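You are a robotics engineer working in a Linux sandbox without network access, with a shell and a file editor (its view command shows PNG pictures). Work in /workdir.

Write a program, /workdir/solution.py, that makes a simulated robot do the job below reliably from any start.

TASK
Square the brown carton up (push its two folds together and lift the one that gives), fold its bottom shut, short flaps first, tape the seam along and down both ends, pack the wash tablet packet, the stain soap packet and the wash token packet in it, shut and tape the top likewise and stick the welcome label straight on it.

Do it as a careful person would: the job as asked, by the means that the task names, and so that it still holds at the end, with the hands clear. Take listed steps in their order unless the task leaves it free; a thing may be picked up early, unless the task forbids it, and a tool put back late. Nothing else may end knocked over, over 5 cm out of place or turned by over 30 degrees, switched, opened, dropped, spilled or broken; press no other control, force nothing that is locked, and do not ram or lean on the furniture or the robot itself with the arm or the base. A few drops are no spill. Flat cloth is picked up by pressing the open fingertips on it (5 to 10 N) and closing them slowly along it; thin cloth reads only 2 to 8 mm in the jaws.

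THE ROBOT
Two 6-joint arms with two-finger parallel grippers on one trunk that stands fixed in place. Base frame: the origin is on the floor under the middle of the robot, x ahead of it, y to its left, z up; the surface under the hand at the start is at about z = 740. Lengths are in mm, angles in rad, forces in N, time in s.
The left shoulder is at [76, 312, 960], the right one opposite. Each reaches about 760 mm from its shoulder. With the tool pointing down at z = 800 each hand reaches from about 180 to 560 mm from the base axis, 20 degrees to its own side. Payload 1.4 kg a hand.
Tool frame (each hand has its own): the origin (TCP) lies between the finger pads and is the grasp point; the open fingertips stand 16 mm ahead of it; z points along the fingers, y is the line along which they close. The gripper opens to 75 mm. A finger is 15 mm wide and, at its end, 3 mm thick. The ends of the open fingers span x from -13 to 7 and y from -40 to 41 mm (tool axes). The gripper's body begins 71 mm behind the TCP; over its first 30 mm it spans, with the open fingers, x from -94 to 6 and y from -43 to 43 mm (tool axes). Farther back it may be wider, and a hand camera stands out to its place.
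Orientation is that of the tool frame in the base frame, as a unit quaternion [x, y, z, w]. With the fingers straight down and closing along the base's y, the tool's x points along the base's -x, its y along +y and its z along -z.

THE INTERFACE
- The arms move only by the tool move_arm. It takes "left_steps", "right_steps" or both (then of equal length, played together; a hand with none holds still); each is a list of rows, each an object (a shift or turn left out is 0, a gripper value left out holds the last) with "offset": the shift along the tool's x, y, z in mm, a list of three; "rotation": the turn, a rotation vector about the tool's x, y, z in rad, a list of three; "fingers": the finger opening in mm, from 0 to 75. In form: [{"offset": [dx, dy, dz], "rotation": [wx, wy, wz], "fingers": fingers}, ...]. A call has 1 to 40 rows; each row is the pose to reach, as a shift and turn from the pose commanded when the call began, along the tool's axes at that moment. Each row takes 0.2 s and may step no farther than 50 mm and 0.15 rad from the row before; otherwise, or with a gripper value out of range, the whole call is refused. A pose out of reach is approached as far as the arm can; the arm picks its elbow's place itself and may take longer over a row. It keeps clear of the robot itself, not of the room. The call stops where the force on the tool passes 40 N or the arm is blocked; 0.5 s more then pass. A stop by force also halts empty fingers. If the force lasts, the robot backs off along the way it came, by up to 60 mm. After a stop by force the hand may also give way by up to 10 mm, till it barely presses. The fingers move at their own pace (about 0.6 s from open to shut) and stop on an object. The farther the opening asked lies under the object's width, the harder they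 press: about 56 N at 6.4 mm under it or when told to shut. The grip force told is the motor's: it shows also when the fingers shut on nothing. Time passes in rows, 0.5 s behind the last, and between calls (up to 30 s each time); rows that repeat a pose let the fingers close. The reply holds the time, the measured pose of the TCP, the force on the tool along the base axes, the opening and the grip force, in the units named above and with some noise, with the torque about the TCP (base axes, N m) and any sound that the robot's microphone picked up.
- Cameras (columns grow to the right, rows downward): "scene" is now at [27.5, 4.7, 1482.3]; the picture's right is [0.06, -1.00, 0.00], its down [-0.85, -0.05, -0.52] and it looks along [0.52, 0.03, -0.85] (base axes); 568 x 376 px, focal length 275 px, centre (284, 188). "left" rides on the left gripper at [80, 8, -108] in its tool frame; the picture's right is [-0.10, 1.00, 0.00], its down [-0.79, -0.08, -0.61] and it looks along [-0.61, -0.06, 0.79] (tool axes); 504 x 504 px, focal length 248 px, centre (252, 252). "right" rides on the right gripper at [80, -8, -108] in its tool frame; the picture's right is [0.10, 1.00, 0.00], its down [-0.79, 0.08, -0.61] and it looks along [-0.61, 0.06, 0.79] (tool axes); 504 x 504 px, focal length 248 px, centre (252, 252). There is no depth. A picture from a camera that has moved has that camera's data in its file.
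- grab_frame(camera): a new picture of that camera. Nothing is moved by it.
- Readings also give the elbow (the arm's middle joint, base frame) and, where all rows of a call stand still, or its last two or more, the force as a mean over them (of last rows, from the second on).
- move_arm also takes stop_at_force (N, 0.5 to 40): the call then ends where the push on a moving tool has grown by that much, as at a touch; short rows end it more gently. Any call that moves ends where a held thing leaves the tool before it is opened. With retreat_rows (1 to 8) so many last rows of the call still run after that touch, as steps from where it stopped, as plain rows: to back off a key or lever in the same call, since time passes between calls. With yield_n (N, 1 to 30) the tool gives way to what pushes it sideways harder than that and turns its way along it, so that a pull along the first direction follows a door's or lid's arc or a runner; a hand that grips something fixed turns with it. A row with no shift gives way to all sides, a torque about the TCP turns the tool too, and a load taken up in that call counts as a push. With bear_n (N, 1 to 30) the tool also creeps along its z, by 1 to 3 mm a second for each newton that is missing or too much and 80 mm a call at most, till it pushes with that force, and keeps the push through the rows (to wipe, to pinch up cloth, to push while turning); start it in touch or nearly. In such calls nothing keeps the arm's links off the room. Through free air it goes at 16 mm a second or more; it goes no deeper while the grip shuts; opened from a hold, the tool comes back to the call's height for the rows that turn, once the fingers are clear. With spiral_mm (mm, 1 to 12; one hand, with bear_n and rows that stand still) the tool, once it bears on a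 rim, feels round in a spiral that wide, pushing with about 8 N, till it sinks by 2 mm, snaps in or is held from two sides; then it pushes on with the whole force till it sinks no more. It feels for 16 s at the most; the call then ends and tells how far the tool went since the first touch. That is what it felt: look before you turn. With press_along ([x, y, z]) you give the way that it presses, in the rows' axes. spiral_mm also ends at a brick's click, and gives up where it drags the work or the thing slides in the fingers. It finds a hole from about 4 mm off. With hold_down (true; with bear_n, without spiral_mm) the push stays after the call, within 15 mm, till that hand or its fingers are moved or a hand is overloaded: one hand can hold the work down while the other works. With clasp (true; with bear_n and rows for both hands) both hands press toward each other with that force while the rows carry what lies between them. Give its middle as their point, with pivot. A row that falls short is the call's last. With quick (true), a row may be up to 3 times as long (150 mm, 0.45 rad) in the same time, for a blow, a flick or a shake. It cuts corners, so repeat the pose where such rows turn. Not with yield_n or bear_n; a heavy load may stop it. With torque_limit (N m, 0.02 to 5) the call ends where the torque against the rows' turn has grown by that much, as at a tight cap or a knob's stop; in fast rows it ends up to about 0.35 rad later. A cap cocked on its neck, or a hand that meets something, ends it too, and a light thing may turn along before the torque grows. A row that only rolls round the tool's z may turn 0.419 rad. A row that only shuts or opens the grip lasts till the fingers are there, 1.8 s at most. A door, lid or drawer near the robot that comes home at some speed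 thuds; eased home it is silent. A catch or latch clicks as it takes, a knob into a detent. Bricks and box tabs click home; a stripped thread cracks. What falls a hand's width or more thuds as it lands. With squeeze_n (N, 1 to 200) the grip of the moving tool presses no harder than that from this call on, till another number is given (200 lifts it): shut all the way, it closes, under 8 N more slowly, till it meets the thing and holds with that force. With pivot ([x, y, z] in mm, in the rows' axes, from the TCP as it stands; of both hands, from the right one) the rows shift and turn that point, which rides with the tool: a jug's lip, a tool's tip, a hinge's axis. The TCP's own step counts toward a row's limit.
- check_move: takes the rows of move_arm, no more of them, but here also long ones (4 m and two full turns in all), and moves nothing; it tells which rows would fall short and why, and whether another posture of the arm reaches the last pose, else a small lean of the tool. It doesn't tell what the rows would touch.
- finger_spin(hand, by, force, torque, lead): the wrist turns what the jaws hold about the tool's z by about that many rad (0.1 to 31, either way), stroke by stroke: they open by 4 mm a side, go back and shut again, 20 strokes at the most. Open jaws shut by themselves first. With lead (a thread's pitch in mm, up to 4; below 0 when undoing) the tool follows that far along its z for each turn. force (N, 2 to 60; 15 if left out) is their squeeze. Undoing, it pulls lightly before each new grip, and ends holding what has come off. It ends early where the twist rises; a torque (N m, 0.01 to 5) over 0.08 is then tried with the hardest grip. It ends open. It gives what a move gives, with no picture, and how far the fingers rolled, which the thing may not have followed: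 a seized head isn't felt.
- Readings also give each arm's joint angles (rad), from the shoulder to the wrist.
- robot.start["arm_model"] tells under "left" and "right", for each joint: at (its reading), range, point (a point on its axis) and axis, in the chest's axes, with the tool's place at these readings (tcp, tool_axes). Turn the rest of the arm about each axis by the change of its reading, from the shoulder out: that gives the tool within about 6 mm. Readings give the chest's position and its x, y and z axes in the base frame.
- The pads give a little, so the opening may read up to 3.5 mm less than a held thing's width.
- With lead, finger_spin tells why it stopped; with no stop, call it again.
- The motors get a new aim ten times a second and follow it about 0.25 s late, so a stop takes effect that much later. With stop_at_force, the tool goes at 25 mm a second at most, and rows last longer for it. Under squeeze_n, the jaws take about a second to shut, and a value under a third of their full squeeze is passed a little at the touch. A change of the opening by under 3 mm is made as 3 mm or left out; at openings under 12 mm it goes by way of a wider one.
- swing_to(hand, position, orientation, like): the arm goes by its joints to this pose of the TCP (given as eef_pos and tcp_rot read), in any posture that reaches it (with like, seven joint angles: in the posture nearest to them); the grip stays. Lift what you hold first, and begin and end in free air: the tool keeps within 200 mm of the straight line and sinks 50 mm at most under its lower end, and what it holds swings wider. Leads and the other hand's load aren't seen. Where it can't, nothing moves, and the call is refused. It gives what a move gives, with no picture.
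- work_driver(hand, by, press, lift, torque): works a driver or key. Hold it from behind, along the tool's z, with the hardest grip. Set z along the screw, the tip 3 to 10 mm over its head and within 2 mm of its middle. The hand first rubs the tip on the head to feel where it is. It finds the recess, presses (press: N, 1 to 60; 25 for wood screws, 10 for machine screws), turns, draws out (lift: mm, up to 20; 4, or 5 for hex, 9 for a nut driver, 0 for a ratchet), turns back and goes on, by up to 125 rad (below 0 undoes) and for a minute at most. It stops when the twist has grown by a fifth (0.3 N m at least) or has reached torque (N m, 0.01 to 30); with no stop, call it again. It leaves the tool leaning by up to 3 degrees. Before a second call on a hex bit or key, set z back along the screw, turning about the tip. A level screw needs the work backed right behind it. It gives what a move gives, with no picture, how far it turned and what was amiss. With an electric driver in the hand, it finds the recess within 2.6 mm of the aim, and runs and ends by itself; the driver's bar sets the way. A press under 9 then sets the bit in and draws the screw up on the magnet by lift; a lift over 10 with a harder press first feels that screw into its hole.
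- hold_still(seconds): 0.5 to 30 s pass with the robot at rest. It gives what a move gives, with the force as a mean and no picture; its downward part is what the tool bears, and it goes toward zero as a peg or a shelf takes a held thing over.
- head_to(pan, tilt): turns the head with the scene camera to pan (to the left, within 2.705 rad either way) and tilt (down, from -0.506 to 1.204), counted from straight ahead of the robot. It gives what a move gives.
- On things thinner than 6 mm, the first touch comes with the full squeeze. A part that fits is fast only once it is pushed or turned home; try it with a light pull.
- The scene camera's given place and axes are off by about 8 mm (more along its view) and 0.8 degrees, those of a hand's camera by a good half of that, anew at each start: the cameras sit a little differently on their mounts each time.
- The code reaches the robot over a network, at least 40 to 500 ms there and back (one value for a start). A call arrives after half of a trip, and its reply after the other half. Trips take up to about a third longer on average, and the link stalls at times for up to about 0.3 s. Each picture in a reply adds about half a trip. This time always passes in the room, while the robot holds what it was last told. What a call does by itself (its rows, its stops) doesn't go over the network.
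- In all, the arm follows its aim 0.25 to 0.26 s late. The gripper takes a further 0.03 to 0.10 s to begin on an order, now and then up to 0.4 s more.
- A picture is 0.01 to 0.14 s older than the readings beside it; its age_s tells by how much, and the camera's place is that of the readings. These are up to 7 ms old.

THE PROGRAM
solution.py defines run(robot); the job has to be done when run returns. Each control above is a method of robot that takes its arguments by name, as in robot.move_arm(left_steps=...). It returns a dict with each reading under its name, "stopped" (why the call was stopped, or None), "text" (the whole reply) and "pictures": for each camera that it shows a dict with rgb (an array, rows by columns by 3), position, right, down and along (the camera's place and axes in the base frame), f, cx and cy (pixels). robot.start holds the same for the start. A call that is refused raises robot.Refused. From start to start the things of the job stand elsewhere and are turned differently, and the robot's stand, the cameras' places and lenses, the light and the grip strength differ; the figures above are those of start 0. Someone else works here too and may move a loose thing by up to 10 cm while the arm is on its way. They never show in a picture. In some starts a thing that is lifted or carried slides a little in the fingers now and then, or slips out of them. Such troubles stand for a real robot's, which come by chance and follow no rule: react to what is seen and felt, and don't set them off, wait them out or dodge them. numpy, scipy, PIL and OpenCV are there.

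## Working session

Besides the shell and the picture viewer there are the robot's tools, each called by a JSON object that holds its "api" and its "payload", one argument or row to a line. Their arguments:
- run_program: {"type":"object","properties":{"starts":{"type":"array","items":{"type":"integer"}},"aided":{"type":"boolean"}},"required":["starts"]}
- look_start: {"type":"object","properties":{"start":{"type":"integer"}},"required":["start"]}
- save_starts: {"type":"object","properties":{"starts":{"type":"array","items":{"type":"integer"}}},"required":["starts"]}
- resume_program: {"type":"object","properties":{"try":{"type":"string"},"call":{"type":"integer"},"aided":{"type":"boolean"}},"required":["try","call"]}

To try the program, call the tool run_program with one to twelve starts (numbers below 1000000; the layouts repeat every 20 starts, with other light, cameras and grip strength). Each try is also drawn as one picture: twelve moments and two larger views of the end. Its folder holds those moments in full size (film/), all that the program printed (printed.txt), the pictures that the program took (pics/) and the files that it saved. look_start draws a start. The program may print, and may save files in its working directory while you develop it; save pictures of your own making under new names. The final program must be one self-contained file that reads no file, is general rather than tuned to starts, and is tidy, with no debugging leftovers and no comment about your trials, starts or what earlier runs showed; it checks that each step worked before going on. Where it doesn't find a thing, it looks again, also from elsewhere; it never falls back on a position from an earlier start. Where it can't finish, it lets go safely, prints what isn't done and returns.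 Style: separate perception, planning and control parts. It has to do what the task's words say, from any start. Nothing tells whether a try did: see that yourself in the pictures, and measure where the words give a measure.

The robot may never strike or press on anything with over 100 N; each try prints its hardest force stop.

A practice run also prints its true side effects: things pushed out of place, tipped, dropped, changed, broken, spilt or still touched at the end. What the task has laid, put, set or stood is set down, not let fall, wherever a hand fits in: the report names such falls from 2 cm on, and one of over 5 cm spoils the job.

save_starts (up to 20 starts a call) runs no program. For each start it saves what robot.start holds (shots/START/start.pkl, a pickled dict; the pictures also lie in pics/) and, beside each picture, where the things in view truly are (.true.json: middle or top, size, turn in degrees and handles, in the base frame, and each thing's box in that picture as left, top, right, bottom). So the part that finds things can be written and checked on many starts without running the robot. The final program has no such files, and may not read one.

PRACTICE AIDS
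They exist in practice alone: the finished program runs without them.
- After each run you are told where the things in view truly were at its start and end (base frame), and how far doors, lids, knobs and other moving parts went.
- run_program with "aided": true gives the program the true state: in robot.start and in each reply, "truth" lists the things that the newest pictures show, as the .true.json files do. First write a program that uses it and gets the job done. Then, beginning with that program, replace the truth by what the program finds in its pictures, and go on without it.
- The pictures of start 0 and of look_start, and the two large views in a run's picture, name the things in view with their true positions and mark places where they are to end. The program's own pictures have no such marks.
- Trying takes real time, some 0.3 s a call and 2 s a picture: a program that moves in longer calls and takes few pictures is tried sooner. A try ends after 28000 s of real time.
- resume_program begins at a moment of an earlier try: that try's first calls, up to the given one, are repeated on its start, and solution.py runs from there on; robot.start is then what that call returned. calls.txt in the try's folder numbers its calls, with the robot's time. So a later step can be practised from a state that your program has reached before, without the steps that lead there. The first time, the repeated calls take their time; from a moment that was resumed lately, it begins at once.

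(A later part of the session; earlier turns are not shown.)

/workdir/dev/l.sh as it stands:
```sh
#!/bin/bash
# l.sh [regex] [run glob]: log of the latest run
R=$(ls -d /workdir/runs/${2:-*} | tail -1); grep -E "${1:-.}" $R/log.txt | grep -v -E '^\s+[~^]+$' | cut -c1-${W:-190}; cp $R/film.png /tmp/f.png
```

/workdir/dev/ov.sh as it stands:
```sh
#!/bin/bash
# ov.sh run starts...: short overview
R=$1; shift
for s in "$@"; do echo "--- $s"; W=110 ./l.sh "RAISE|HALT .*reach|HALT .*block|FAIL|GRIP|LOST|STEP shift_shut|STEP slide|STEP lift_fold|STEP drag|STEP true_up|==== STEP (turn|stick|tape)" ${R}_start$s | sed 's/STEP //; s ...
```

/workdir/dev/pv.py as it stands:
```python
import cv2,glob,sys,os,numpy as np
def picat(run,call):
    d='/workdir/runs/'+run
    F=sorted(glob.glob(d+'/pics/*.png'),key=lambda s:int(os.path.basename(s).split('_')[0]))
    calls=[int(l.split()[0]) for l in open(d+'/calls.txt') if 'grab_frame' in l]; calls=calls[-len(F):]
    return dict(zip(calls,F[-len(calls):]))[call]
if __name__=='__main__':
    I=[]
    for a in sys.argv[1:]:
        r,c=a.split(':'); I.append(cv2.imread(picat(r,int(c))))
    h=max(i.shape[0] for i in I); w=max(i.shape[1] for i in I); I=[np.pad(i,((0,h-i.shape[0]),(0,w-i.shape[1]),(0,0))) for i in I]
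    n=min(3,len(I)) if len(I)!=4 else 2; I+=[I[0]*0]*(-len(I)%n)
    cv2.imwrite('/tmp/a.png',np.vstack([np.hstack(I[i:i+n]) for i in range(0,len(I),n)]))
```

{"api": "run_program", "payload": {
  "starts": [31,36,37,45,34],
  "aided": true
}}

```text
start 31: the program ran to its end; ended at 1450 s after 850 calls; force stops 0; side effects: none; picture: runs/108_start31/film.png
truly, at the start (base frame, mm): brown carton middle [404.0, 8.0, 742.0], turned -83.0 degrees; wash tablet packet middle [559.0, 221.0, 758.0], turned -11.0 degrees; brown carton inside top [360.0, 2.0, 818.0], turned -83.0 degrees; stain soap packet middle [412.0, 208.0, 755.0], turned 120.0 degrees; wash token packet middle [583.0, 114.0, 755.0], turned -42.0 degrees; welcome label middle [376.0, -319.0, 815.0], turned -84.0 degrees; brown carton left wall middle [400.0, 42.0, 748.0], turned to 2.0 degrees (shut 90.0, open 0.0); brown carton back bottom flap middle [335.0, -152.0, 751.0], turned to 0.0 degrees (shut 90.0, open 0.0); brown carton left bottom flap middle [316.0, 32.0, 748.0], turned to 0.0 degrees (shut 90.0, open 0.0); brown carton front bottom flap middle [316.0, -4.0, 742.0], turned to 0.0 degrees (shut 90.0, open 0.0); brown carton left top flap middle [484.0, 53.0, 748.0], turned to 0.0 degrees (shut 90.0, open 0.0); brown carton back wall middle [423.0, -141.0, 751.0], turned to 178.0 degrees (shut 90.0, open 0.0); brown carton front top flap middle [492.0, 19.0, 742.0], turned to 0.0 degrees (shut 90.0, open 0.0); brown carton back top flap middle [512.0, -130.0, 751.0], turned to 0.0 degrees (shut 90.0, open 0.0); label feeder middle [402.0, -316.0, 777.0], turned -84.0 degrees; leaflet middle [757.0, 56.0, 873.0], turned -96.0 degrees
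truly, at the end (base frame, mm): brown carton middle [461.0, 36.0, 792.0], turned 14.0 degrees; welcome label middle [487.0, -74.0, 845.0], turned -77.0 degrees; label feeder middle [402.0, -316.0, 777.0], turned -83.0 degrees; red tape gun middle [499.0, -514.0, 769.0], turned 3.0 degrees
truly, parts that move: brown carton left wall turns from 90 (shut) to 0 (open) degrees: 2 at the start, 2 to 135 on the way, 87.4 at the end; brown carton back bottom flap turns from 90 (shut) to 0 (open) degrees: 0 at the start, -3.8 to 90.4 on the way, 90 at the end; brown carton left bottom flap turns from 90 (shut) to 0 (open) degrees: 0 at the start, -0.8 to 166.9 on the way, 89.9 at the end; brown carton front bottom flap turns from 90 (shut) to 0 (open) degrees: 0 at the start, 0 to 90.4 on the way, 90 at the end; brown carton left top flap turns from 90 (shut) to 0 (open) degrees: 0 at the start, 0 to 165.2 on the way, 96.5 at the end; brown carton back wall turns from 90 (shut) to 0 (open) degrees: 178 at the start, 45 to 178 on the way, 92.6 at the end; brown carton front top flap turns from 90 (shut) to 0 (open) degrees: 0 at the start, -2.3 to 90.5 on the way, 90.3 at the end; brown carton back top flap turns from 90 (shut) to 0 (open) degrees: 0 at the start, -2.6 to 90.4 on the way, 90.3 at the end
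Done.

start 36: the program ran to its end; ended at 1437 s after 818 calls; force stops 0; side effects: none; picture: runs/108_start36/film.png
truly, at the start (base frame, mm): brown carton middle [388.0, 18.0, 742.0], turned -75.0 degrees; wash tablet packet middle [428.0, 343.0, 758.0], turned -33.0 degrees; brown carton inside top [345.0, 6.0, 818.0], turned -75.0 degrees; stain soap packet middle [345.0, 197.0, 755.0], turned 173.0 degrees; wash token packet middle [576.0, 198.0, 755.0], turned -89.0 degrees; welcome label middle [452.0, -306.0, 815.0], turned -97.0 degrees; brown carton front bottom flap middle [302.0, -5.0, 742.0], turned to 0.0 degrees (shut 90.0, open 0.0); brown carton left bottom flap middle [297.0, 29.0, 748.0], turned to 0.0 degrees (shut 90.0, open 0.0); brown carton back bottom flap middle [341.0, -150.0, 751.0], turned to 0.0 degrees (shut 90.0, open 0.0); brown carton left wall middle [379.0, 52.0, 748.0], turned to 2.0 degrees (shut 90.0, open 0.0); brown carton left top flap middle [461.0, 74.0, 748.0], turned to 0.0 degrees (shut 90.0, open 0.0); brown carton back wall middle [427.0, -127.0, 751.0], turned to 178.0 degrees (shut 90.0, open 0.0); brown carton front top flap middle [474.0, 41.0, 742.0], turned to 0.0 degrees (shut 90.0, open 0.0); brown carton back top flap middle [513.0, -104.0, 751.0], turned to 0.0 degrees (shut 90.0, open 0.0); label feeder middle [478.0, -309.0, 777.0], turned -97.0 degrees
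truly, at the end (base frame, mm): brown carton middle [379.0, 170.0, 792.0], turned 14.0 degrees; welcome label middle [391.0, 131.0, 845.0], turned -75.0 degrees; label feeder middle [478.0, -309.0, 777.0], turned -97.0 degrees; red tape gun middle [446.0, -515.0, 769.0], turned -24.0 degrees; brown carton front top flap middle [388.0, 133.0, 843.0], turned to 90.3 degrees (shut 90.0, open 0.0); brown carton left top flap middle [329.0, 80.0, 837.0], turned to 92.7 degrees (shut 90.0, open 0.0)
truly, parts that move: brown carton front bottom flap turns from 90 (shut) to 0 (open) degrees: 0 at the start, 0 to 90.5 on the way, 90 at the end; brown carton left bottom flap turns from 90 (shut) to 0 (open) degrees: 0 at the start, 0 to 169.1 on the way, 89.9 at the end; brown carton back bottom flap turns from 90 (shut) to 0 (open) degrees: 0 at the start, -1.4 to 90.5 on the way, 90 at the end; brown carton left wall turns from 90 (shut) to 0 (open) degrees: 2 at the start, 2 to 135 on the way, 87.4 at the end; brown carton left top flap turns from 90 (shut) to 0 (open) degrees: 0 at the start, 0 to 163.9 on the way, 92.7 at the end; brown carton back wall turns from 90 (shut) to 0 (open) degrees: 178 at the start, 45 to 178 on the way, 92.6 at the end; brown carton front top flap turns from 90 (shut) to 0 (open) degrees: 0 at the start, -1.9 to 90.4 on the way, 90.3 at the end; brown carton back top flap turns from 90 (shut) to 0 (open) degrees: 0 at the start, -2.4 to 90.4 on the way, 90.2 at the end
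Done.

start 37: the program ran to its end; ended at 165 s after 90 calls; force stops 0; side effects: none; picture: runs/108_start37/film.png
truly, at the start (base frame, mm): brown carton middle [419.0, 190.0, 742.0], turned -68.0 degrees; wash tablet packet middle [661.0, 489.0, 758.0], turned -91.0 degrees; brown carton inside top [378.0, 173.0, 818.0], turned -68.0 degrees; stain soap packet middle [718.0, 378.0, 755.0], turned 92.0 degrees; wash token packet middle [619.0, 268.0, 755.0], turned 148.0 degrees; welcome label middle [607.0, -177.0, 815.0], turned -66.0 degrees; brown carton back bottom flap middle [394.0, 18.0, 751.0], turned to 0.0 degrees (shut 90.0, open 0.0); brown carton left wall middle [406.0, 223.0, 748.0], turned to 2.0 degrees (shut 90.0, open 0.0); brown carton left bottom flap middle [327.0, 190.0, 748.0], turned to 0.0 degrees (shut 90.0, open 0.0); brown carton front bottom flap middle [337.0, 156.0, 742.0], turned to 0.0 degrees (shut 90.0, open 0.0); brown carton left top flap middle [484.0, 255.0, 748.0], turned to 0.0 degrees (shut 90.0, open 0.0); brown carton back wall middle [476.0, 51.0, 751.0], turned to 178.0 degrees (shut 90.0, open 0.0); brown carton front top flap middle [501.0, 224.0, 742.0], turned to 0.0 degrees (shut 90.0, open 0.0); brown carton back top flap middle [558.0, 85.0, 751.0], turned to 0.0 degrees (shut 90.0, open 0.0); label feeder middle [631.0, -167.0, 777.0], turned -66.0 degrees
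truly, at the end (base frame, mm): wash tablet packet middle [546.0, 490.0, 758.0], turned -92.0 degrees; brown carton inside top [378.0, 173.0, 818.0], turned -68.0 degrees; stain soap packet middle [797.0, 401.0, 755.0], turned 92.0 degrees; wash token packet middle [507.0, 394.0, 755.0], turned 146.0 degrees; welcome label middle [607.0, -177.0, 815.0], turned -66.0 degrees; brown carton left top flap middle [484.0, 255.0, 748.0], turned to 0.0 degrees (shut 90.0, open 0.0); brown carton left wall middle [406.0, 223.0, 748.0], turned to 2.0 degrees (shut 90.0, open 0.0); red tape gun middle [595.0, -377.0, 769.0], turned -19.0 degrees; brown carton left bottom flap middle [327.0, 190.0, 748.0], turned to 0.0 degrees (shut 90.0, open 0.0); brown carton front top flap middle [501.0, 224.0, 742.0], turned to 0.0 degrees (shut 90.0, open 0.0)
truly, parts that move: brown carton back bottom flap turns from 90 (shut) to 0 (open) degrees: 0 at the start, 0 to 0 on the way, 0 at the end; brown carton left wall turns from 90 (shut) to 0 (open) degrees: 2 at the start, 2 to 2 on the way, 2 at the end; brown carton left bottom flap turns from 90 (shut) to 0 (open) degrees: 0 at the start, 0 to 0 on the way, 0 at the end; brown carton front bottom flap turns from 90 (shut) to 0 (open) degrees: 0 at the start, 0 to 0 on the way, 0 at the end; brown carton left top flap turns from 90 (shut) to 0 (open) degrees: 0 at the start, 0 to 0 on the way, 0 at the end; brown carton back wall turns from 90 (shut) to 0 (open) degrees: 178 at the start, 178 to 178 on the way, 178 at the end; brown carton front top flap turns from 90 (shut) to 0 (open) degrees: 0 at the start, 0 to 0 on the way, 0 at the end; brown carton back top flap turns from 90 (shut) to 0 (open) degrees: 0 at the start,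 0 to 0 on the way, 0 at the end
Trouble (make room): the stain soap packet cannot be got at.
Trouble (make room): the stain soap packet cannot be got at.
Trouble (make room): the stain soap packet cannot be got at.
Trouble (make room): the stain soap packet cannot be got at.
Not done: make room

start 45: the program ran to its end; ended at 1489 s after 947 calls; force stops 1, the hardest at 40 N; side effects: none; picture: runs/108_start45/film.png
truly, at the start (base frame, mm): brown carton middle [345.0, 70.0, 742.0], turned -90.0 degrees; wash tablet packet middle [429.0, 314.0, 758.0], turned -83.0 degrees; brown carton inside top [300.0, 70.0, 818.0], turned -90.0 degrees; stain soap packet middle [321.0, 269.0, 755.0], turned 101.0 degrees; wash token packet middle [545.0, 335.0, 755.0], turned 8.0 degrees; welcome label middle [440.0, -285.0, 815.0], turned -90.0 degrees; brown carton back bottom flap middle [256.0, -80.0, 751.0], turned to 0.0 degrees (shut 90.0, open 0.0); brown carton back wall middle [345.0, -80.0, 751.0], turned to 178.0 degrees (shut 90.0, open 0.0); brown carton front bottom flap middle [256.0, 70.0, 742.0], turned to 0.0 degrees (shut 90.0, open 0.0); brown carton left bottom flap middle [260.0, 105.0, 748.0], turned to 0.0 degrees (shut 90.0, open 0.0); brown carton left wall middle [345.0, 105.0, 748.0], turned to 2.0 degrees (shut 90.0, open 0.0); brown carton back top flap middle [434.0, -80.0, 751.0], turned to 0.0 degrees (shut 90.0, open 0.0); brown carton front top flap middle [434.0, 70.0, 742.0], turned to 0.0 degrees (shut 90.0, open 0.0); brown carton left top flap middle [430.0, 105.0, 748.0], turned to 0.0 degrees (shut 90.0, open 0.0); label feeder middle [466.0, -285.0, 777.0], turned -90.0 degrees; leaflet middle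 [684.0, 50.0, 873.0], turned -90.0 degrees
truly, at the end (base frame, mm): welcome label middle [455.0, -284.0, 815.0], turned -89.0 degrees; red tape gun middle [352.0, -438.0, 769.0], turned -2.0 degrees; label feeder middle [466.0, -285.0, 777.0], turned -90.0 degrees
truly, parts that move: brown carton back bottom flap turns from 90 (shut) to 0 (open) degrees: 0 at the start, -4.3 to 90.4 on the way, 90 at the end; brown carton back wall turns from 90 (shut) to 0 (open) degrees: 178 at the start, 45 to 178 on the way, 92.6 at the end; brown carton front bottom flap turns from 90 (shut) to 0 (open) degrees: 0 at the start, -0.7 to 90.5 on the way, 90 at the end; brown carton left bottom flap turns from 90 (shut) to 0 (open) degrees: 0 at the start, -0.8 to 165.7 on the way, 89.7 at the end; brown carton left wall turns from 90 (shut) to 0 (open) degrees: 2 at the start, 2 to 135 on the way, 87.4 at the end; brown carton back top flap turns from 90 (shut) to 0 (open) degrees: 0 at the start, -2.6 to 90.6 on the way, 90.4 at the end; brown carton front top flap turns from 90 (shut) to 0 (open) degrees: 0 at the start, -1.9 to 90.5 on the way, 90.3 at the end; brown carton left top flap turns from 90 (shut) to 0 (open) degrees: 0 at the start, 0 to 169.9 on the way, 96.7 at the end
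Trouble (stick the label on): a move ended early: stopped in row 1 (right hand): the force on the tool passed its limit at 40 N (the readings are from after the stop); the commanded pose is now the measured one.
Trouble (stick the label on): the fingers have caught the feeder.
Trouble (stick the label on): the label has stayed on its feeder.
Trouble (stick the label on): the label has stayed on its feeder.
Not done: stick the label on

start 34: the program ran to its end; ended at 1303 s after 811 calls; force stops 0; side effects: none; picture: runs/108_start34/film.png
truly, at the start (base frame, mm): brown carton middle [347.0, -61.0, 742.0], turned -85.0 degrees; wash tablet packet middle [373.0, 198.0, 758.0], turned 111.0 degrees; brown carton inside top [303.0, -65.0, 818.0], turned -85.0 degrees; stain soap packet middle [559.0, 298.0, 755.0], turned -155.0 degrees; wash token packet middle [264.0, 206.0, 755.0], turned 177.0 degrees; welcome label middle [557.0, -359.0, 815.0], turned -92.0 degrees; brown carton back bottom flap middle [273.0, -219.0, 751.0], turned to 0.0 degrees (shut 90.0, open 0.0); brown carton back wall middle [361.0, -210.0, 751.0], turned to 178.0 degrees (shut 90.0, open 0.0); brown carton front bottom flap middle [259.0, -69.0, 742.0], turned to 0.0 degrees (shut 90.0, open 0.0); brown carton left bottom flap middle [259.0, -34.0, 748.0], turned to 0.0 degrees (shut 90.0, open 0.0); brown carton left wall middle [344.0, -26.0, 748.0], turned to 2.0 degrees (shut 90.0, open 0.0); brown carton back top flap middle [450.0, -202.0, 751.0], turned to 0.0 degrees (shut 90.0, open 0.0); brown carton front top flap middle [436.0, -53.0, 742.0], turned to 0.0 degrees (shut 90.0, open 0.0); brown carton left top flap middle [428.0, -18.0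, 748.0], turned to 0.0 degrees (shut 90.0, open 0.0); label feeder middle [583.0, -360.0, 777.0], turned -92.0 degrees; leaflet middle [708.0, -3.0, 873.0], turned -86.0 degrees
truly, at the end (base frame, mm): brown carton middle [377.0, 161.0, 792.0], turned 18.0 degrees; welcome label middle [392.0, 124.0, 845.0], turned -71.0 degrees; red tape gun middle [455.0, -572.0, 769.0], turned 5.0 degrees; brown carton front top flap middle [389.0, 125.0, 843.0], turned to 90.4 degrees (shut 90.0, open 0.0); label feeder middle [583.0, -360.0, 777.0], turned -92.0 degrees; brown carton right top flap middle [475.0, 110.0, 837.0], turned to 92.9 degrees (shut 90.0, open 0.0)
truly, parts that move: brown carton back bottom flap turns from 90 (shut) to 0 (open) degrees: 0 at the start, -2.6 to 90.4 on the way, 90 at the end; brown carton back wall turns from 90 (shut) to 0 (open) degrees: 178 at the start, 48 to 178 on the way, 92.6 at the end; brown carton front bottom flap turns from 90 (shut) to 0 (open) degrees: 0 at the start, 0 to 90.4 on the way, 90 at the end; brown carton left bottom flap turns from 90 (shut) to 0 (open) degrees: 0 at the start, -0.7 to 166.2 on the way, 89.9 at the end; brown carton left wall turns from 90 (shut) to 0 (open) degrees: 2 at the start, 2 to 132 on the way, 87.4 at the end; brown carton back top flap turns from 90 (shut) to 0 (open) degrees: 0 at the start, -2.3 to 90.4 on the way, 90.2 at the end; brown carton front top flap turns from 90 (shut) to 0 (open) degrees: 0 at the start, -2.2 to 90.5 on the way, 90.4 at the end; brown carton left top flap turns from 90 (shut) to 0 (open) degrees: 0 at the start, 0 to 166 on the way, 94.9 at the end
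Done.
```

```bash
cd /workdir/dev; ./ov.sh 108 31 36 45 34; grep -h -E "BIAS|GRIP" ../runs/108_start*/log.txt; W=170 ./l.sh "." 108_start45 | sed -n '/STEP peel_label/,$p' | grep -v "box \[" | head -42;  python3 t_pl.py 108_start31 108_start36 108_start45 108_start34| grep -v "^ *#"; W=170 ./l.sh "." 108_start37 | sed -n '/==== STEP make/,$p' | grep -v "box \[" | cut -c1-120 | tail -32 | head -16
```

```text
--- 31
slide_flat lift_fold true_up =tape the bottom G 2.9 tilt 92.7 true 94 =turn the carton over shift_shut shift_shut =tape the top G 2.5 tilt 93.3 true 93 =stick the label on shift_shut shift_shut shift_shut 
--- 36
slide_flat lift_fold true_up =tape the bottom G -0.7 tilt 89.4 true 90 =turn the carton over shift_shut =tape the top G -0.5 tilt 90.0 true 90 =stick the label on shift_shut shift_shut 
--- 45
slide_flat lift_fold slide_flat lift_fold true_up =tape the bottom G -1.3 tilt 89.1 true 90 =turn the carton over shift_shut shift_shut =tape the top G -1.2 tilt 89.0 true 89 =stick the label on shift_shut shift_shut shift_shut RAISE a move ended early: stopped in row 1 (right hand): the force on the tool passed its limit at 40 N (the r shift_shut shift_shut RAISE the fingers have caught the feeder peel_label:2756 < stick_label:2733 < step:3079 < attempt:2836 < run:3 RAISE the label has stayed on its feeder peel_label:2761 < stick_label:2733 < step:3079 < attempt:2836 < run:3 RAISE the label has stayed on its feeder peel_label:2761 < stick_label:2733 < step:3079 < attempt:2836 < run:3
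--- 34
slide_flat lift_fold true_up =tape the bottom G -1.1 tilt 89.1 true 89 =turn the carton over shift_shut =tape the top G 3.9 tilt 94.3 true 94 =stick the label on shift_shut shift_shut 
BIAS [ 2.4  5.6 -2.8] [-0.1 -0.5  1. ]
GRIP [-0.3 -0.2 -3.7] 2.9 tilt 92.7 true 94
BIAS [ 1.8  5.  -3.1] [-0.3 -0.1  0.9]
GRIP [-0.2 -0.2 -1.8] 2.5 tilt 93.3 true 93
BIAS [-0.6  0.4 -0.5] [ 0.1 -0.2  0.7]
GRIP [ 0.   0.6 -1.8] -1.1 tilt 89.1 true 89
BIAS [ 0.4  0.9 -0.5] [ 0.  -0.5  0.5]
GRIP [ 0.1  0.4 -1.9] 3.9 tilt 94.3 true 94
BIAS [2.4 4.2 0.3] [-0.1 -0.8  0.9]
GRIP [-0.1  0.1 -1.1] -0.7 tilt 89.4 true 90
BIAS [ 1.7  3.6 -1.3] [-0.1 -0.5  0.6]
GRIP [ 0.1  0.3 -1. ] -0.5 tilt 90.0 true 90
BIAS [ 0.3  0.4 -4.2] [-0.1 -0.6  0.8]
GRIP [ 0.3  0.6 -2.6] -1.3 tilt 89.1 true 90
BIAS [ 0.  -0.9 -4.7] [-0.1 -0.2  0.9]
GRIP [ 0.2  0.2 -1.9] -1.2 tilt 89.0 true 89
STEP peel_label 
   #824 t1330 r [ 376 -280  851] lag [2 3 1] F [0 1 3] w 40.3 m0.34
SEE #826 label 1.98 [ 443 -280  -90] err [2.8 5.5 0. ]
   #827 t1331 r [ 373 -278  849] lag [ 1  1 -2] F [ 0 -1  0] w 40.3 m0.33
   #829 t1332 r [ 373 -281  848] lag [-2  1 -2] F [0 1 0] w 40.3 m0.33
   #830 t1333 r [ 374 -280  849] lag [-2  0 -2] F [-1 -1  0] w 40.3 m0.33
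   #831 t1334 r [ 376 -279  848] lag [-2  0 -2] F [0 1 0] w 40.3 m0.34
   #832 t1336 r [ 401 -279  811] lag [-3  0 -2] F [-2  0  0] w 40.3 m0.38
   #834 t1337 r [ 407 -281  815] lag [ 0  0 -2] F [0 0 1] w 40.3 m0.39
   #835 t1338 r [ 405 -280  813] lag [ 1  0 -2] F [-2  0  1] w 40.3 m0.39
   #836 t1340 r [ 411 -280  823] lag [7 0 8] F [0 0 2] w 6.4 m0.39
   HALT stopped in row 1 (right hand): the held thing left the tool; the commanded pose is now the measured one gap 90
   #837 t1342 r [ 414 -280  829] lag [10  0 13] F [0 0 0] w 5.9 m0.39
   HALT stopped in row 1 (right hand): the force on the tool passed its limit at 40 N (the readings are from after the stop); the commanded pose is now the measured one g
RAISE a move ended early: stopped in row 1 (right hand): the force on the tool passed its limit at 40 N (the readings are from after the stop); the commanded pose is now 
PRINT Trouble (stick the label on): a move ended early: stopped in row 1 (right hand): the force on the tool passed its limit at 40 N (the readings are from after the sto
STEP recover
   #838 t1343 r [ 415 -280  830] lag [1 0 1] F [0 0 0] w 19.9 m0.39
   #839 t1344 r [ 395 -279  864] lag [-2  1 -4] F [ 1 -1 -1] w 19.9 m0.39
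   #840 t1348 r [ 293 -299 1011] lag [ 0  0 -2] F [-1  2 -2] w 19.9 m0.17
   #841 t1351 l [ 310  297 1013] lag [ 2 -5 -3] F [ 0 -2 -2] w 0.0 m0.25
SEE #844 carton 1.85 [411  81  32] [88 82 96 88 96] err [4.7 8.3 0.5] z792 W87 BT=90 FT=90 LT=97 RT=98
STEP shift_shut 
STEP clasp 
   #846 t1357 l [355 177 857] lag [ 4 -1  0] F [-1  3  3] w 0.0 m0.31
   #847 t1361 r [469 -17 858] lag [-2 -1  1] F [6 1 0] w 75.0 m0.31
SEE #850 carton 1.66 [412  78  32] [87 84 96 90 95] err [5.  5.7 0.4] z792 W87 BT=90 FT=90 LT=97 RT=98
   #851 t1364 l [359 166 813] lag [ 2 -1  1] F [-2  2  2] w 0.0 m0.34
   #851 t1364 r [468 -11 815] lag [ 1 -1  3] F [-2  0  2] w 75.0 m0.35
   #852 t1365 l [358 166 811] lag [ 3 -1  0] F [-1  1  2] w 0.0 m0.34
   #852 t1365 r [466  -9 811] lag [0 0 2] F [-5 -2  1] w 75.0 m0.36
   #853 t1366 l [370 146 812] lag [ 0  1 -1] F [-2  3  2] w 0.0 m0.31
   #853 t1366 r [456   8 807] lag [ 3 -4 -5] F [ 2 -1 -2] w 75.0 m0.38
   #854 t1369 l [371 145 812] lag [-11   5 -11] F [-5  8 -1] w 0.0 m0.30
   #854 t1369 r [457  11 815] lag [ 35 -33 -15] F [ 8 -7  0] w 75.0 m0.38
   #855 t1371 l [395  97 814] lag [ -6  12 -17] F [-6 11  0] w 0.0 m0.44
   #855 t1371 r [457 -50 818] lag [ 28 -33 -18] F [ 6 -8  0] w 75.0 m0.52
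   #856 t1372 l [396  97 812] lag [ -6  11 -13] F [-4 11  1] w 0.0 m0.43
   #856 t1372 r [459 -50 816] lag [ 30 -33 -14] F [ 5 -9  1] w 75.0 m0.52
   #857 t1376 l [384 116 810] lag [ 2 -2 -3] F [ 0  0 -1] w 0.0 m0.36
   #857 t1376 r [464 -73 811] lag [ 0  0 -1] F [-1  0  0] w 75.0 m0.51
   #858 t1377 l [380 125 856] lag [ 3 -3 -2] F [ 0 -1  0] w 0.0 m0.34
108_start31 804 slope 54 bite 17.2 z 0.4 cross 16.6 | w ['6.5', '0.2'] F -12  -4  13 -13  -6  15
108_start36 773 slope 50 bite 15.2 z 0.1 cross 15.1 | w ['5.3', '5.6'] F -1  1  1 0 1 3
108_start45 833 slope 50 bite 17.3 z 0.1 cross 17.1 | w ['6.4', '5.9'] F 0 0 2 0 0 0
108_start45 888 slope 51 bite 16.1 z -0.6 cross 16.8 | w ['4.5', '4.5'] F -6 -2  6 -10  -2   8
108_start45 913 slope 51 bite 15.0 z 5.1 cross 8.8 | w ['5.3', '0.0'] F -1 -1  0 0 0 1
108_start45 937 slope 51 bite 18.1 z 3.3 cross 14.1 | w ['5.9', '0.0'] F 0 0 0 0 0 0
108_start34 768 slope 25 bite 16.3 z -2.1 cross 17.3 | w ['6.5', '0.4'] F  0  0 -1 -2 -1  1
RAISE the stain soap packet cannot be got at dragging_route:1685 < <lambda>:2612 < approach:2185 < drag_packet:2612 < pa
PRINT Trouble (make room): the stain soap packet cannot be got at.
STEP recover
   #74 t128 r [ 295 -301 1009] lag [ 2  0 -1] F [-2  2  0] w 74.9 m0.22
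   #75 t131 l [ 307  299 1010] lag [ 0 -1 -1] F [ 1 -1 -2] w 0.0 m0.29
SEE #78 carton 1.94 [441 124 -67] [2 0 0 0 0] err [-6.3  2.9  0.5] z746 W2 
STEP park wash token packet
STEP park wash tablet packet
STEP park stain soap packet
STEP drag_packet stain soap packet
RAISE the stain soap packet cannot be got at dragging_route:1685 < <lambda>:2612 < approach:2185 < drag_packet:2612 < pa
PRINT Trouble (make room): the stain soap packet cannot be got at.
STEP recover
SEE #82 carton 1.94 [441 124 -67] [2 0 0 0 0] err [-6.3  2.8  0.5] z746 W2 
STEP park wash token packet
STEP park wash tablet packet
```

```bash
cd /workdir/src; cat b_arm.py h_planning.py
```

```text
# ======================================================================================================================
# Models: the arms
# ======================================================================================================================

DOWN = turn(EY, np.pi)
TIP = shift(0, 0, 16)                       # the fingertips in the tool frame
WRIST = np.array([-44, 0, -166.3])          # where the last two axes meet, in the tool frame
UPPER_ARM, FOREARM, FOREARM_BEND, WRIST_LINK = 264.0, np.hypot(245, 60), np.arctan2(60, 245), 74.0
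JOINT_LOW = np.array([-2.583, -1.536, 0.035, -1.536, 0.035, -2.059])
JOINT_HIGH = np.array([3.019, 2.059, 3.054, 1.536, 3.107, 2.059])
JOINT_STIFFNESS = np.array([80, 80, 80, 10, 10, 10]) * 1000.0      # N mm / rad
OPEN = 75.0
NOTHING = np.zeros((0, 4))


def joint_margin(q):
    """How far (rad) a posture is from the joints' stops, from stretching the elbow and from folding the hand to the arm."""
    return np.min([np.minimum(q - JOINT_LOW, JOINT_HIGH - q).min(-1), (q[..., 2] - FOREARM_BEND - 0.25) / 2,
                   3.7 - q[..., 2] - q[..., 3]], 0)


def within_limits(q, margin=0.02):
    q = np.clip(q, JOINT_LOW + margin, JOINT_HIGH - margin)
    q[..., 2] = np.maximum(q[..., 2], FOREARM_BEND + 0.15 + 3 * margin)
    return q


def finger_balls(opening):
    """Points on the two wedge-shaped fingers, in the tool frame."""
    level, back, thick = [-45, -42, -32, -27, -20, -5, 16], [-98, -98, -68, -58, -45, -28, -7], [36, 34, 28, 25, 20, 10, 3]
    rows = []
    for z in (16, 8, 0, -8, -17, -26, -34, -42):
        x0, t = np.interp(z, level, back), np.interp(z, level, thick)
        for x in np.linspace(x0, 7, int((7 - x0) / 20) + 2):
            rows += [(x, s * (opening / 2 + y), z, 0) for s in (-1, 1) for y in ((0, t) if opening > 8 else (t,))]
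    return np.array(rows)


class Arm:
    """One arm: where its links lie for given joint readings, and what is known of its present state."""
    holding, grip = None, HERE      # the thing in its fingers, and the tool's pose in that thing's frame

    def __init__(self, name):
        self.name, self.side = name, 1 if name == "left" else -1
        self.base, self.zero = shift(60, 300 * self.side, 960), np.zeros(6)     # zero: true joint angles less readings
        self.camera = np.eye(4)                                                 # the hand's camera in the tool frame
        self.q, self.width, self.other = np.zeros(6), OPEN, None

    def links(self, q):
        """Frames at the six joints and at the TCP."""
        s, q = self.side, np.moveaxis(q + self.zero, -1, 0)
        steps = [self.base @ turn(EZ, -s * q[0]), shift(20, 0, 0) @ turn(EY, q[1]),
                 shift(0, 0, UPPER_ARM) @ turn(EY, q[2] - np.pi / 2), shift(245, 0, 60) @ turn(EY, q[3] - np.pi / 2),
                 shift(0, 0, -WRIST_LINK) @ turn(EX, s * (q[4] - np.pi / 2)), turn(EZ, s * q[5]), DOWN @ shift(-WRIST)]
        return list(itertools.accumulate(steps, np.matmul))

    def pose(self, q=None):
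        return self.links(self.q if q is None else q)[-1]

    def tip(self):
        return place(self.pose() @ TIP)

    def joints(self, T):
        """Joint readings for tool poses; the elbow is stretched where the arm is too short."""
        T = inv(self.base) @ T
        w = carry(T, WRIST)
        azimuth = np.arctan2(w[..., 1], w[..., 0])
        R = turn(EZ, -azimuth) @ T @ DOWN
        sway = np.arcsin(np.clip(-R[..., 1, 2], -1, 1))
        pitch, roll = np.arctan2(R[..., 0, 2], R[..., 2, 2]), np.arctan2(R[..., 1, 0], R[..., 1, 1])
        out = np.hypot(w[..., 0], w[..., 1]) - 20 + WRIST_LINK * np.sin(pitch)
        up = w[..., 2] + WRIST_LINK * np.cos(pitch)
        bend = np.arccos(np.clip((out ** 2 + up ** 2 - UPPER_ARM ** 2 - FOREARM ** 2) / (2 * UPPER_ARM * FOREARM), -1, 1))
        shoulder = np.arctan2(out, up) - np.arctan2(FOREARM * np.sin(bend), UPPER_ARM + FOREARM * np.cos(bend))
        elbow, s = bend + FOREARM_BEND, self.side
        return np.stack([-s * azimuth, shoulder, elbow, wrap(pitch + np.pi - shoulder - elbow),
                         s * sway + np.pi / 2, s * roll], -1) - self.zero

    def emptied(self):
        """Whether what it should hold has slipped out of its fingers."""
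        return self.holding is not None and self.width < self.holding.width - 7

    def margin(self, T):
        return joint_margin(self.joints(T))

    def strain(self, q, force, at):
        """By how much the soft joints give while the tool point `at` exerts the force."""
        links, s = self.links(q), self.side
        axes = np.stack([L[..., :3, :3] @ a for L, a in zip(links, [-s * EZ, EY, EY, EY, s * EX, s * EZ])], -2)
        levers = carry(links[6], at)[..., None, :] - np.stack([place(L) for L in links[:6]], -2)
        return np.sum(axes * np.cross(levers, np.asarray(force, float)[..., None, :]), -1) / JOINT_STIFFNESS

    def sag(self, q):
        """By how much the joints give under the weight of what the hand holds."""
        return self.strain(q, self.holding.weight * EZ, place(inv(self.grip))) if self.holding else 0.0

    def pressing(self, T, force, at=place(TIP)):
        """The command under which the arm rests at T while its tool point `at` exerts the force."""
        q = self.joints(T)
        return self.pose(q + self.strain(q, force, at))

    def hand_balls(self, opening=None, load=None):
        """Fingers, rack, motor, camera and load as rows of x, y, z, radius in the tool frame."""
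        opening = self.width if opening is None else opening
        if load is None:
            load = carry_balls(inv(self.grip), self.holding.hull()) if self.holding else NOTHING
        half = 31 + 0.375 * opening
        rack = [(x, y, -58, 16) for x in np.linspace(-82, -9, 4) for y in np.linspace(-half, half, 5)]
        body = [(x, y, -86, 16) for x in (-78, -44, -10) for y in (-26, 0, 26)]
        motor = [(-44, 0, z, 31) for z in np.linspace(-100, -170, 4)]
        camera = [(x, 8 * self.side, z, r) for x, z, r in ((84, -120, 22), (56, -112, 14), (32, -104, 14), (10, -100, 14))]
        return np.r_[finger_balls(opening), rack + body + motor + camera, load]

    def balls(self, q=None, hand=None):
        """Hand, wrist, forearm and upper arm in a posture, as balls in the base frame."""
        links = self.links(self.q if q is None else q)
        upper = np.array([(0, 0, z, 40) for z in (165, 215)], float)
        forearm = np.array([(x, 0, 60 * min(1, x / 70), 36) for x in (0, 60, 120, 180, 245)])
        wrist = np.array([(0, 0, 0, 42), (35, 0, -40, 34), (50, 0, -74, 33), (78, 0, -74, 33)], float)
        return np.concatenate([carry_balls(links[6], self.hand_balls() if hand is None else hand),
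                               carry_balls(links[3], wrist), carry_balls(links[2], forearm), carry_balls(links[1], upper)], -2)

    def hiding(self):
        """Balls that cover all of the arm that may be in a camera's way."""
        links, balls = self.links(self.q), self.balls()
        upper = np.array([(0, 0, z, 44) for z in np.linspace(-20, UPPER_ARM, 8)])
        fore = np.array([(x, 0, 60 * min(1, x / 70), 40) for x in (30, 90, 150, 210)])
        balls[:, 3] = np.maximum(balls[:, 3] + 4, 11)
        return np.r_[balls, carry_balls(links[1], upper), carry_balls(links[2], fore)]


# ======================================================================================================================
# Planning
# ======================================================================================================================


HOPELESS = -1.8        # moves are marked from 1 (easy) down; at this mark one is not tried


class Scene:
    """Where the table and the things are, as last seen."""

    def __init__(self):
        self.table, self.poses = None, {}
        self.unseen = [Block(shift(600, 0, 780), (800, 1400, 80)), Block(shift(800, 100, 870), (460, 700, 280))] + self.sides(-480, 460)

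    @staticmethod
    def sides(right, left):
        """Nothing is known of the room beside the table, so the arms keep out of it."""
        return [Block(shift(0, y, 1000), (700, 200, 2000), "room") for y in (right - 190, left + 190)]

    def blocks(self, without=()):
        """All that the arms must keep off, but for some things or the table."""
        things = [b for thing, pose in self.poses.items() if thing not in without for b in thing.blocks(pose)]
        return things + self.unseen + [b.grown(8) for b in ROBOT_BLOCKS] + ([] if "table" in without else [TABLE_BLOCK])

    def outlines(self, without=()):
        return [b for thing, pose in self.poses.items() if thing not in without for b in thing.outline(pose)]


def clearance(balls, blocks, other=None):
    """Least distance from each set of balls to the blocks and to the other balls."""
    least = np.full(balls.shape[:-2], 200.0)
    low, high = balls[..., :3].reshape(-1, 3).min(0) - 100, balls[..., :3].reshape(-1, 3).max(0) + 100
    for block in blocks:
        corners = block.corners()
        if (corners.max(0) > low).all() and (corners.min(0) < high).all():
            least = np.minimum(least, (block.distance(balls[..., :3]) - balls[..., 3]).min(-1))
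    if other is not None:
        least = np.minimum(least, ball_gap(balls, other))
    return least


def ball_gap(a, b, enough=90.0):
    """Least distance from each set of balls in a to the balls b, as far as it is less than enough."""
    gaps = np.full(a.shape[:-1], enough + a[..., 3].max())
    for radius in np.unique(b[:, 3]):
        centres = KDTree(b[b[:, 3] == radius, :3], balanced_tree=False)
        gaps = np.minimum(gaps, centres.query(a[..., :3], distance_upper_bound=gaps.max() + radius)[0] - radius)
    return (gaps - a[..., 3]).min(-1)


def orientations(axis, cone, step=10 * DEG, rolls=24):
    """Tool orientations whose z lies within a cone round an axis, and the angle of each from that axis."""
    base = frame(np.zeros(3), axis, EX if abs(unit(axis)[0]) < 0.9 else EY)
    found, tilts = [], []
    for tilt in np.arange(0, cone + 1e-6, step):
        for way in np.linspace(0, 2 * np.pi, max(1, int(2 * np.pi * np.sin(tilt) / step)), endpoint=False):
            found.append(base @ turn((np.cos(way), np.sin(way), 0), tilt) @ turn(EZ, np.arange(rolls) * 2 * np.pi / rolls))
            tilts += [tilt] * rolls
    return np.concatenate(found), np.array(tilts)


class Move:
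    """The paths (ways x poses, in the frame of the work) by which a hand can do its part in a step, each with a cost."""

    def __init__(self, arm, paths, cost=0.0, opening=0.0, load=NOTHING, room=15.0, meanwhile=None, push=0.0):
        self.arm, self.paths, self.room = arm, np.reshape(paths, (-1,) + np.shape(paths)[-3:]), room
        self.opening = opening
        self.push = push                # the force with which the hand presses down at the path's end
        self.meanwhile = meanwhile      # a move of the other hand, with one way, that this one has to leave room for
        self.cost = np.broadcast_to(cost, np.shape(paths)[:-3]).ravel()
        self.hand, self.bare = arm.hand_balls(opening, load), arm.hand_balls(opening, NOTHING)
        self.stout = np.r_[self.bare[:, 3] > 0, np.zeros(len(load), bool)]      # all but fingers and load

    def within(self, T):
        """The same move, for a frame in which its own frame is T."""
        move = copy.copy(self)
        move.paths, move.meanwhile = T @ self.paths, self.meanwhile and self.meanwhile.within(T)
        return move

    def balls(self, path):
        return self.arm.balls(self.arm.joints(path), self.hand).reshape(-1, 4)

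    def claimed(self, work):
        """The balls of its first way, with the margin that the robot keeps between its own arms."""
        q = self.arm.joints(work @ self.paths[0])
        return np.concatenate([self.arm.balls(q, self.hand), self.arm.balls(q, self.bare) + [0, 0, 0, 42]], 1).reshape(-1, 4)

    def clear_of(self, blocks, least=3.0):
        """Drop the ways on which the hand, but for its fingertips, meets blocks that go with the work."""
        body = self.hand[(self.hand[:, 2] < -10) & (self.hand[:, 2] > -200)]
        keep = clearance(carry_balls(self.paths, body), blocks).min(1) > least
        self.paths, self.cost = self.paths[keep], self.cost[keep]
        return self

    def ease(self, work):
        """Postures for a place of the work (or for many), and a mark up to 1 for each way by its reach and cost."""
        q = self.arm.joints(work[..., None, None, :, :] @ self.paths)
        margin = np.where(np.abs(np.diff(q, axis=-2)).max((-1, -2), initial=0) > 1.6, -1, joint_margin(q).min(-1))
        return q, np.minimum(margin / 0.3, 1) - self.cost - 3 * (margin < 0.02)

    def best(self, work, blocks, other=None, beat=-np.inf):
        """Mark and number of the best way, with clearance taken into account; ways that can't beat a mark are skipped."""
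        q, bound = self.ease(work)
        other = self.meanwhile.claimed(work) if self.meanwhile else other
        order, found = np.argsort(-bound), (-np.inf, 0)
        for i in range(0, len(order), 8):
            batch = order[i:i + 8]
            if max(found[0], beat) >= bound[batch[0]]:
                break
            found = max(found, *zip(bound[batch] + self.crowded(q[batch], blocks, other), batch))
        return found

    def crowded(self, q, blocks, other=None):
        """What some ways, given by their postures, lose for want of room. The robot also checks the posture that it is told."""
        if self.push:
            q = np.concatenate([q, q[:, -1:] + self.arm.strain(q[:, -1:], -self.push * EZ, place(TIP))], 1)
        balls = self.arm.balls(q, self.hand)
        stout = np.r_[self.stout, np.ones(balls.shape[-2] - len(self.stout), bool)]
        gap = np.minimum(clearance(balls, blocks, other), (balls[..., 2] - balls[..., 3])[..., stout].min(-1) - TABLE + 4).min(1)
        return crowding(gap, self.room)

    def also_at(self, work, blocks):
        """Charge each way with how hard it is at another place of the work."""
        q, marks = self.ease(work)
        self.cost = (1 - marks - self.crowded(q, blocks)) / 2
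        self.cost[self.cost > 1] = np.inf
        return self

    def path(self, work, blocks, other=None):
        mark, way = self.best(work, blocks, other, HOPELESS)
        if mark <= HOPELESS:
            raise Trouble("the %s hand has no posture for the step" % self.arm.name)
        return work @ self.paths[way]


def crowding(gap, room):
    """What a mark loses by too small a clearance."""
    return -1.5 * np.clip(1 - gap / room, 0, 3) ** 2 - 2 * (gap < 0)


def best_station(stations, cost, moves, blocks, getting_there=None):
    """Of many places for the work, the one where the hardest of some moves is easiest. Returns its mark and number.

    The likeliest places are also marked by `getting_there`.
    """
    bound = -np.asarray(cost, float) + 1
    for move in moves:
        hopeful = np.flatnonzero(bound > HOPELESS)
        for some in np.array_split(hopeful, 1 + len(hopeful) * move.paths[..., 0, 0].size // 100000) if len(hopeful) else []:
            bound[some] = np.minimum(bound[some], move.ease(stations[some])[1].max(-1) - cost[some])
    found, tried = (HOPELESS, 0), 0
    for i in np.argsort(-bound):
        mark = bound[i]
        for move in moves:
            if mark > found[0] + 0.01:
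                mark = min(mark, move.best(stations[i], blocks, None, found[0] + cost[i])[0] - cost[i])
        if getting_there and mark > found[0] + 0.01:
            mark, tried = min(mark, getting_there(stations[i]) - cost[i]), tried + 1
        found = (mark, i) if mark > found[0] + 0.01 else found
        if tried > (40 if found[0] <= HOPELESS else 12):
            break
    return found


def route(arm, start, goal, hand, blocks, other, room=22.0):
    """Postures from start to goal between which straight joint moves keep clear."""
    ends = arm.balls(np.array([start, goal]), hand)
    end_gaps = clearance(ends, blocks, other)
    least_bend = min(FOREARM_BEND + 0.55, start[2], goal[2]) - 0.01

    def free(a, b):
        q = np.linspace(a, b, int(np.abs(b - a).max() / 0.035) + 2)
        balls = arm.balls(q, hand)
        away = np.linalg.norm(balls[:, None, :, :3] - ends[..., :3], axis=-1).max(-1)
        need = np.minimum(room, (np.minimum(end_gaps, room) - 3 + 0.12 * away).min(1))
        return (clearance(balls, blocks, other) >= need).all() and (q[:, 2] > least_bend).all()

    def shortened(way):
        kept, i = [way[0]], 0
        while i < len(way) - 1:
            i = next(j for j in range(len(way) - 1, i, -1) if j == i + 1 or free(way[i], way[j]))
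            kept.append(way[i])
        return kept

    def escapes(q):
        T = arm.pose(q)
        tries = [shift(0, 0, up) @ T @ shift(0, 0, -back) for up, back in
                 ((60, 0), (0, 50), (60, 50), (130, 0), (130, 70), (220, 60), (0, 120))]
        return [e for e in arm.joints(np.array(tries)) if joint_margin(e) > 0.02 and free(q, e)]

    if free(start, goal):
        return [start, goal]
    trees = [[[q]] + [[q, e] for e in escapes(q)] for q in (start, goal)]
    for a, b in sorted(itertools.product(*trees), key=lambda ab: np.abs(np.diff(ab[0] + ab[1][::-1], axis=0)).sum()):
        if free(a[-1], b[-1]):
            return shortened(a + b[::-1])
    rng = np.random.default_rng(0)
    for n in range(500):
        grow, meet = trees[n % 2], trees[1 - n % 2]
        aim = np.clip(start + (goal - start) * rng.random() + rng.normal(size=6) * (0.25 + n / 800) - [0, 0.15, 0.1, 0, 0, 0],
                      JOINT_LOW + 0.1, JOINT_HIGH - 0.1)
        near = min(grow, key=lambda way: np.linalg.norm(way[-1] - aim))
        aim = near[-1] + (aim - near[-1]) * min(1, 0.6 / np.linalg.norm(aim - near[-1]))
        if free(near[-1], aim):
            grow.append(near + [aim])
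            far = min(meet, key=lambda way: np.linalg.norm(way[-1] - aim))
            if free(aim, far[-1]):
                way = grow[-1] + far[::-1]
                return shortened(way[::-1] if n % 2 else way)
    raise Trouble("the %s arm finds no free way" % arm.name)


def slide_route(thing, start, goal, blocks, table, room=12.0):
    """Poses along which a thing slides over the table from start to goal, bent round what is in the way."""
    half = np.linspace(0, 1, 7)
    bends = np.array([shift(dx, dy, 0) @ blend(start, goal, u) for u in (0.5, 0, 1)
                      for dx in (0, -40, 40, -90, 90) for dy in (0, -40, 40, -100, 100, -180, 180)])
    routes = np.array([np.r_[blend(start, bend, half), blend(bend, goal, half[1:])] for bend in bends])
    gaps = clearance(carry_balls(routes, thing.balls()), blocks)
    lack = np.maximum(np.minimum(room, gaps[:, [0, -1]].min(1, keepdims=True)) - gaps, 0).max(1)
    lack += np.maximum(min(40, inside(table, place(start))) - inside(table, place(routes)), 0).max(1)
    steps, turns = gap_between(routes[:, :-1], routes[:, 1:])
    return routes[np.argmin(np.hypot(steps, 100 * turns).sum(1) + 40 * lack + np.linspace(0, 1, len(routes)))]


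def rest_pose(arm):
    """Where a hand waits: beside the work and out of the scene camera's way."""
    return arm.pose(np.array([-0.35, -0.15, 1.55, 1.0, np.pi / 2, -0.1]) - arm.zero)


def watch_pose(arm):
    """Where a hand's camera sees the work from the side."""
    return arm.pose(np.array([-0.46, -0.22, 1.95, 1.3, 0.74, -1.1]) - arm.zero)


def view_axis(arm):
    """The middle of that part of a hand's picture which the fingers leave free, as a frame in the tool frame."""
    return arm.camera @ turn(EX, 22 * DEG)


def survey_postures(arm, scene, count=10):
    """Postures that differ as much as they can while the hand's camera looks at the table's middle."""
    q = np.random.default_rng(1).uniform([-0.3, -0.6, 0.9, -1.0, 0.6, -1.8], [1.3, 1.0, 2.4, 1.35, 2.55, 1.8], (6000, 6))
    eyes = arm.pose(q) @ view_axis(arm)
    sight = np.array([500, 50 * arm.side, TABLE]) - place(eyes)
    far = np.linalg.norm(sight, axis=1)
    q = q[(np.sum(sight * eyes[:, :3, 2], 1) > 0.93 * far) & (far > 230) & (far < 480) & (-sight[:, 2] > 0.45 * far)]
    q = q[clearance(arm.balls(q), scene.blocks(), arm.other.balls()) > 65]
    picked = [q[np.linalg.norm(q - q.mean(0), axis=1).argmin()]]
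    while len(picked) < count:
        picked.append(q[np.linalg.norm(q[:, None] - picked, axis=-1).min(1).argmax()])
    return sorted(picked, key=lambda posture: -posture[5] * arm.side)
```

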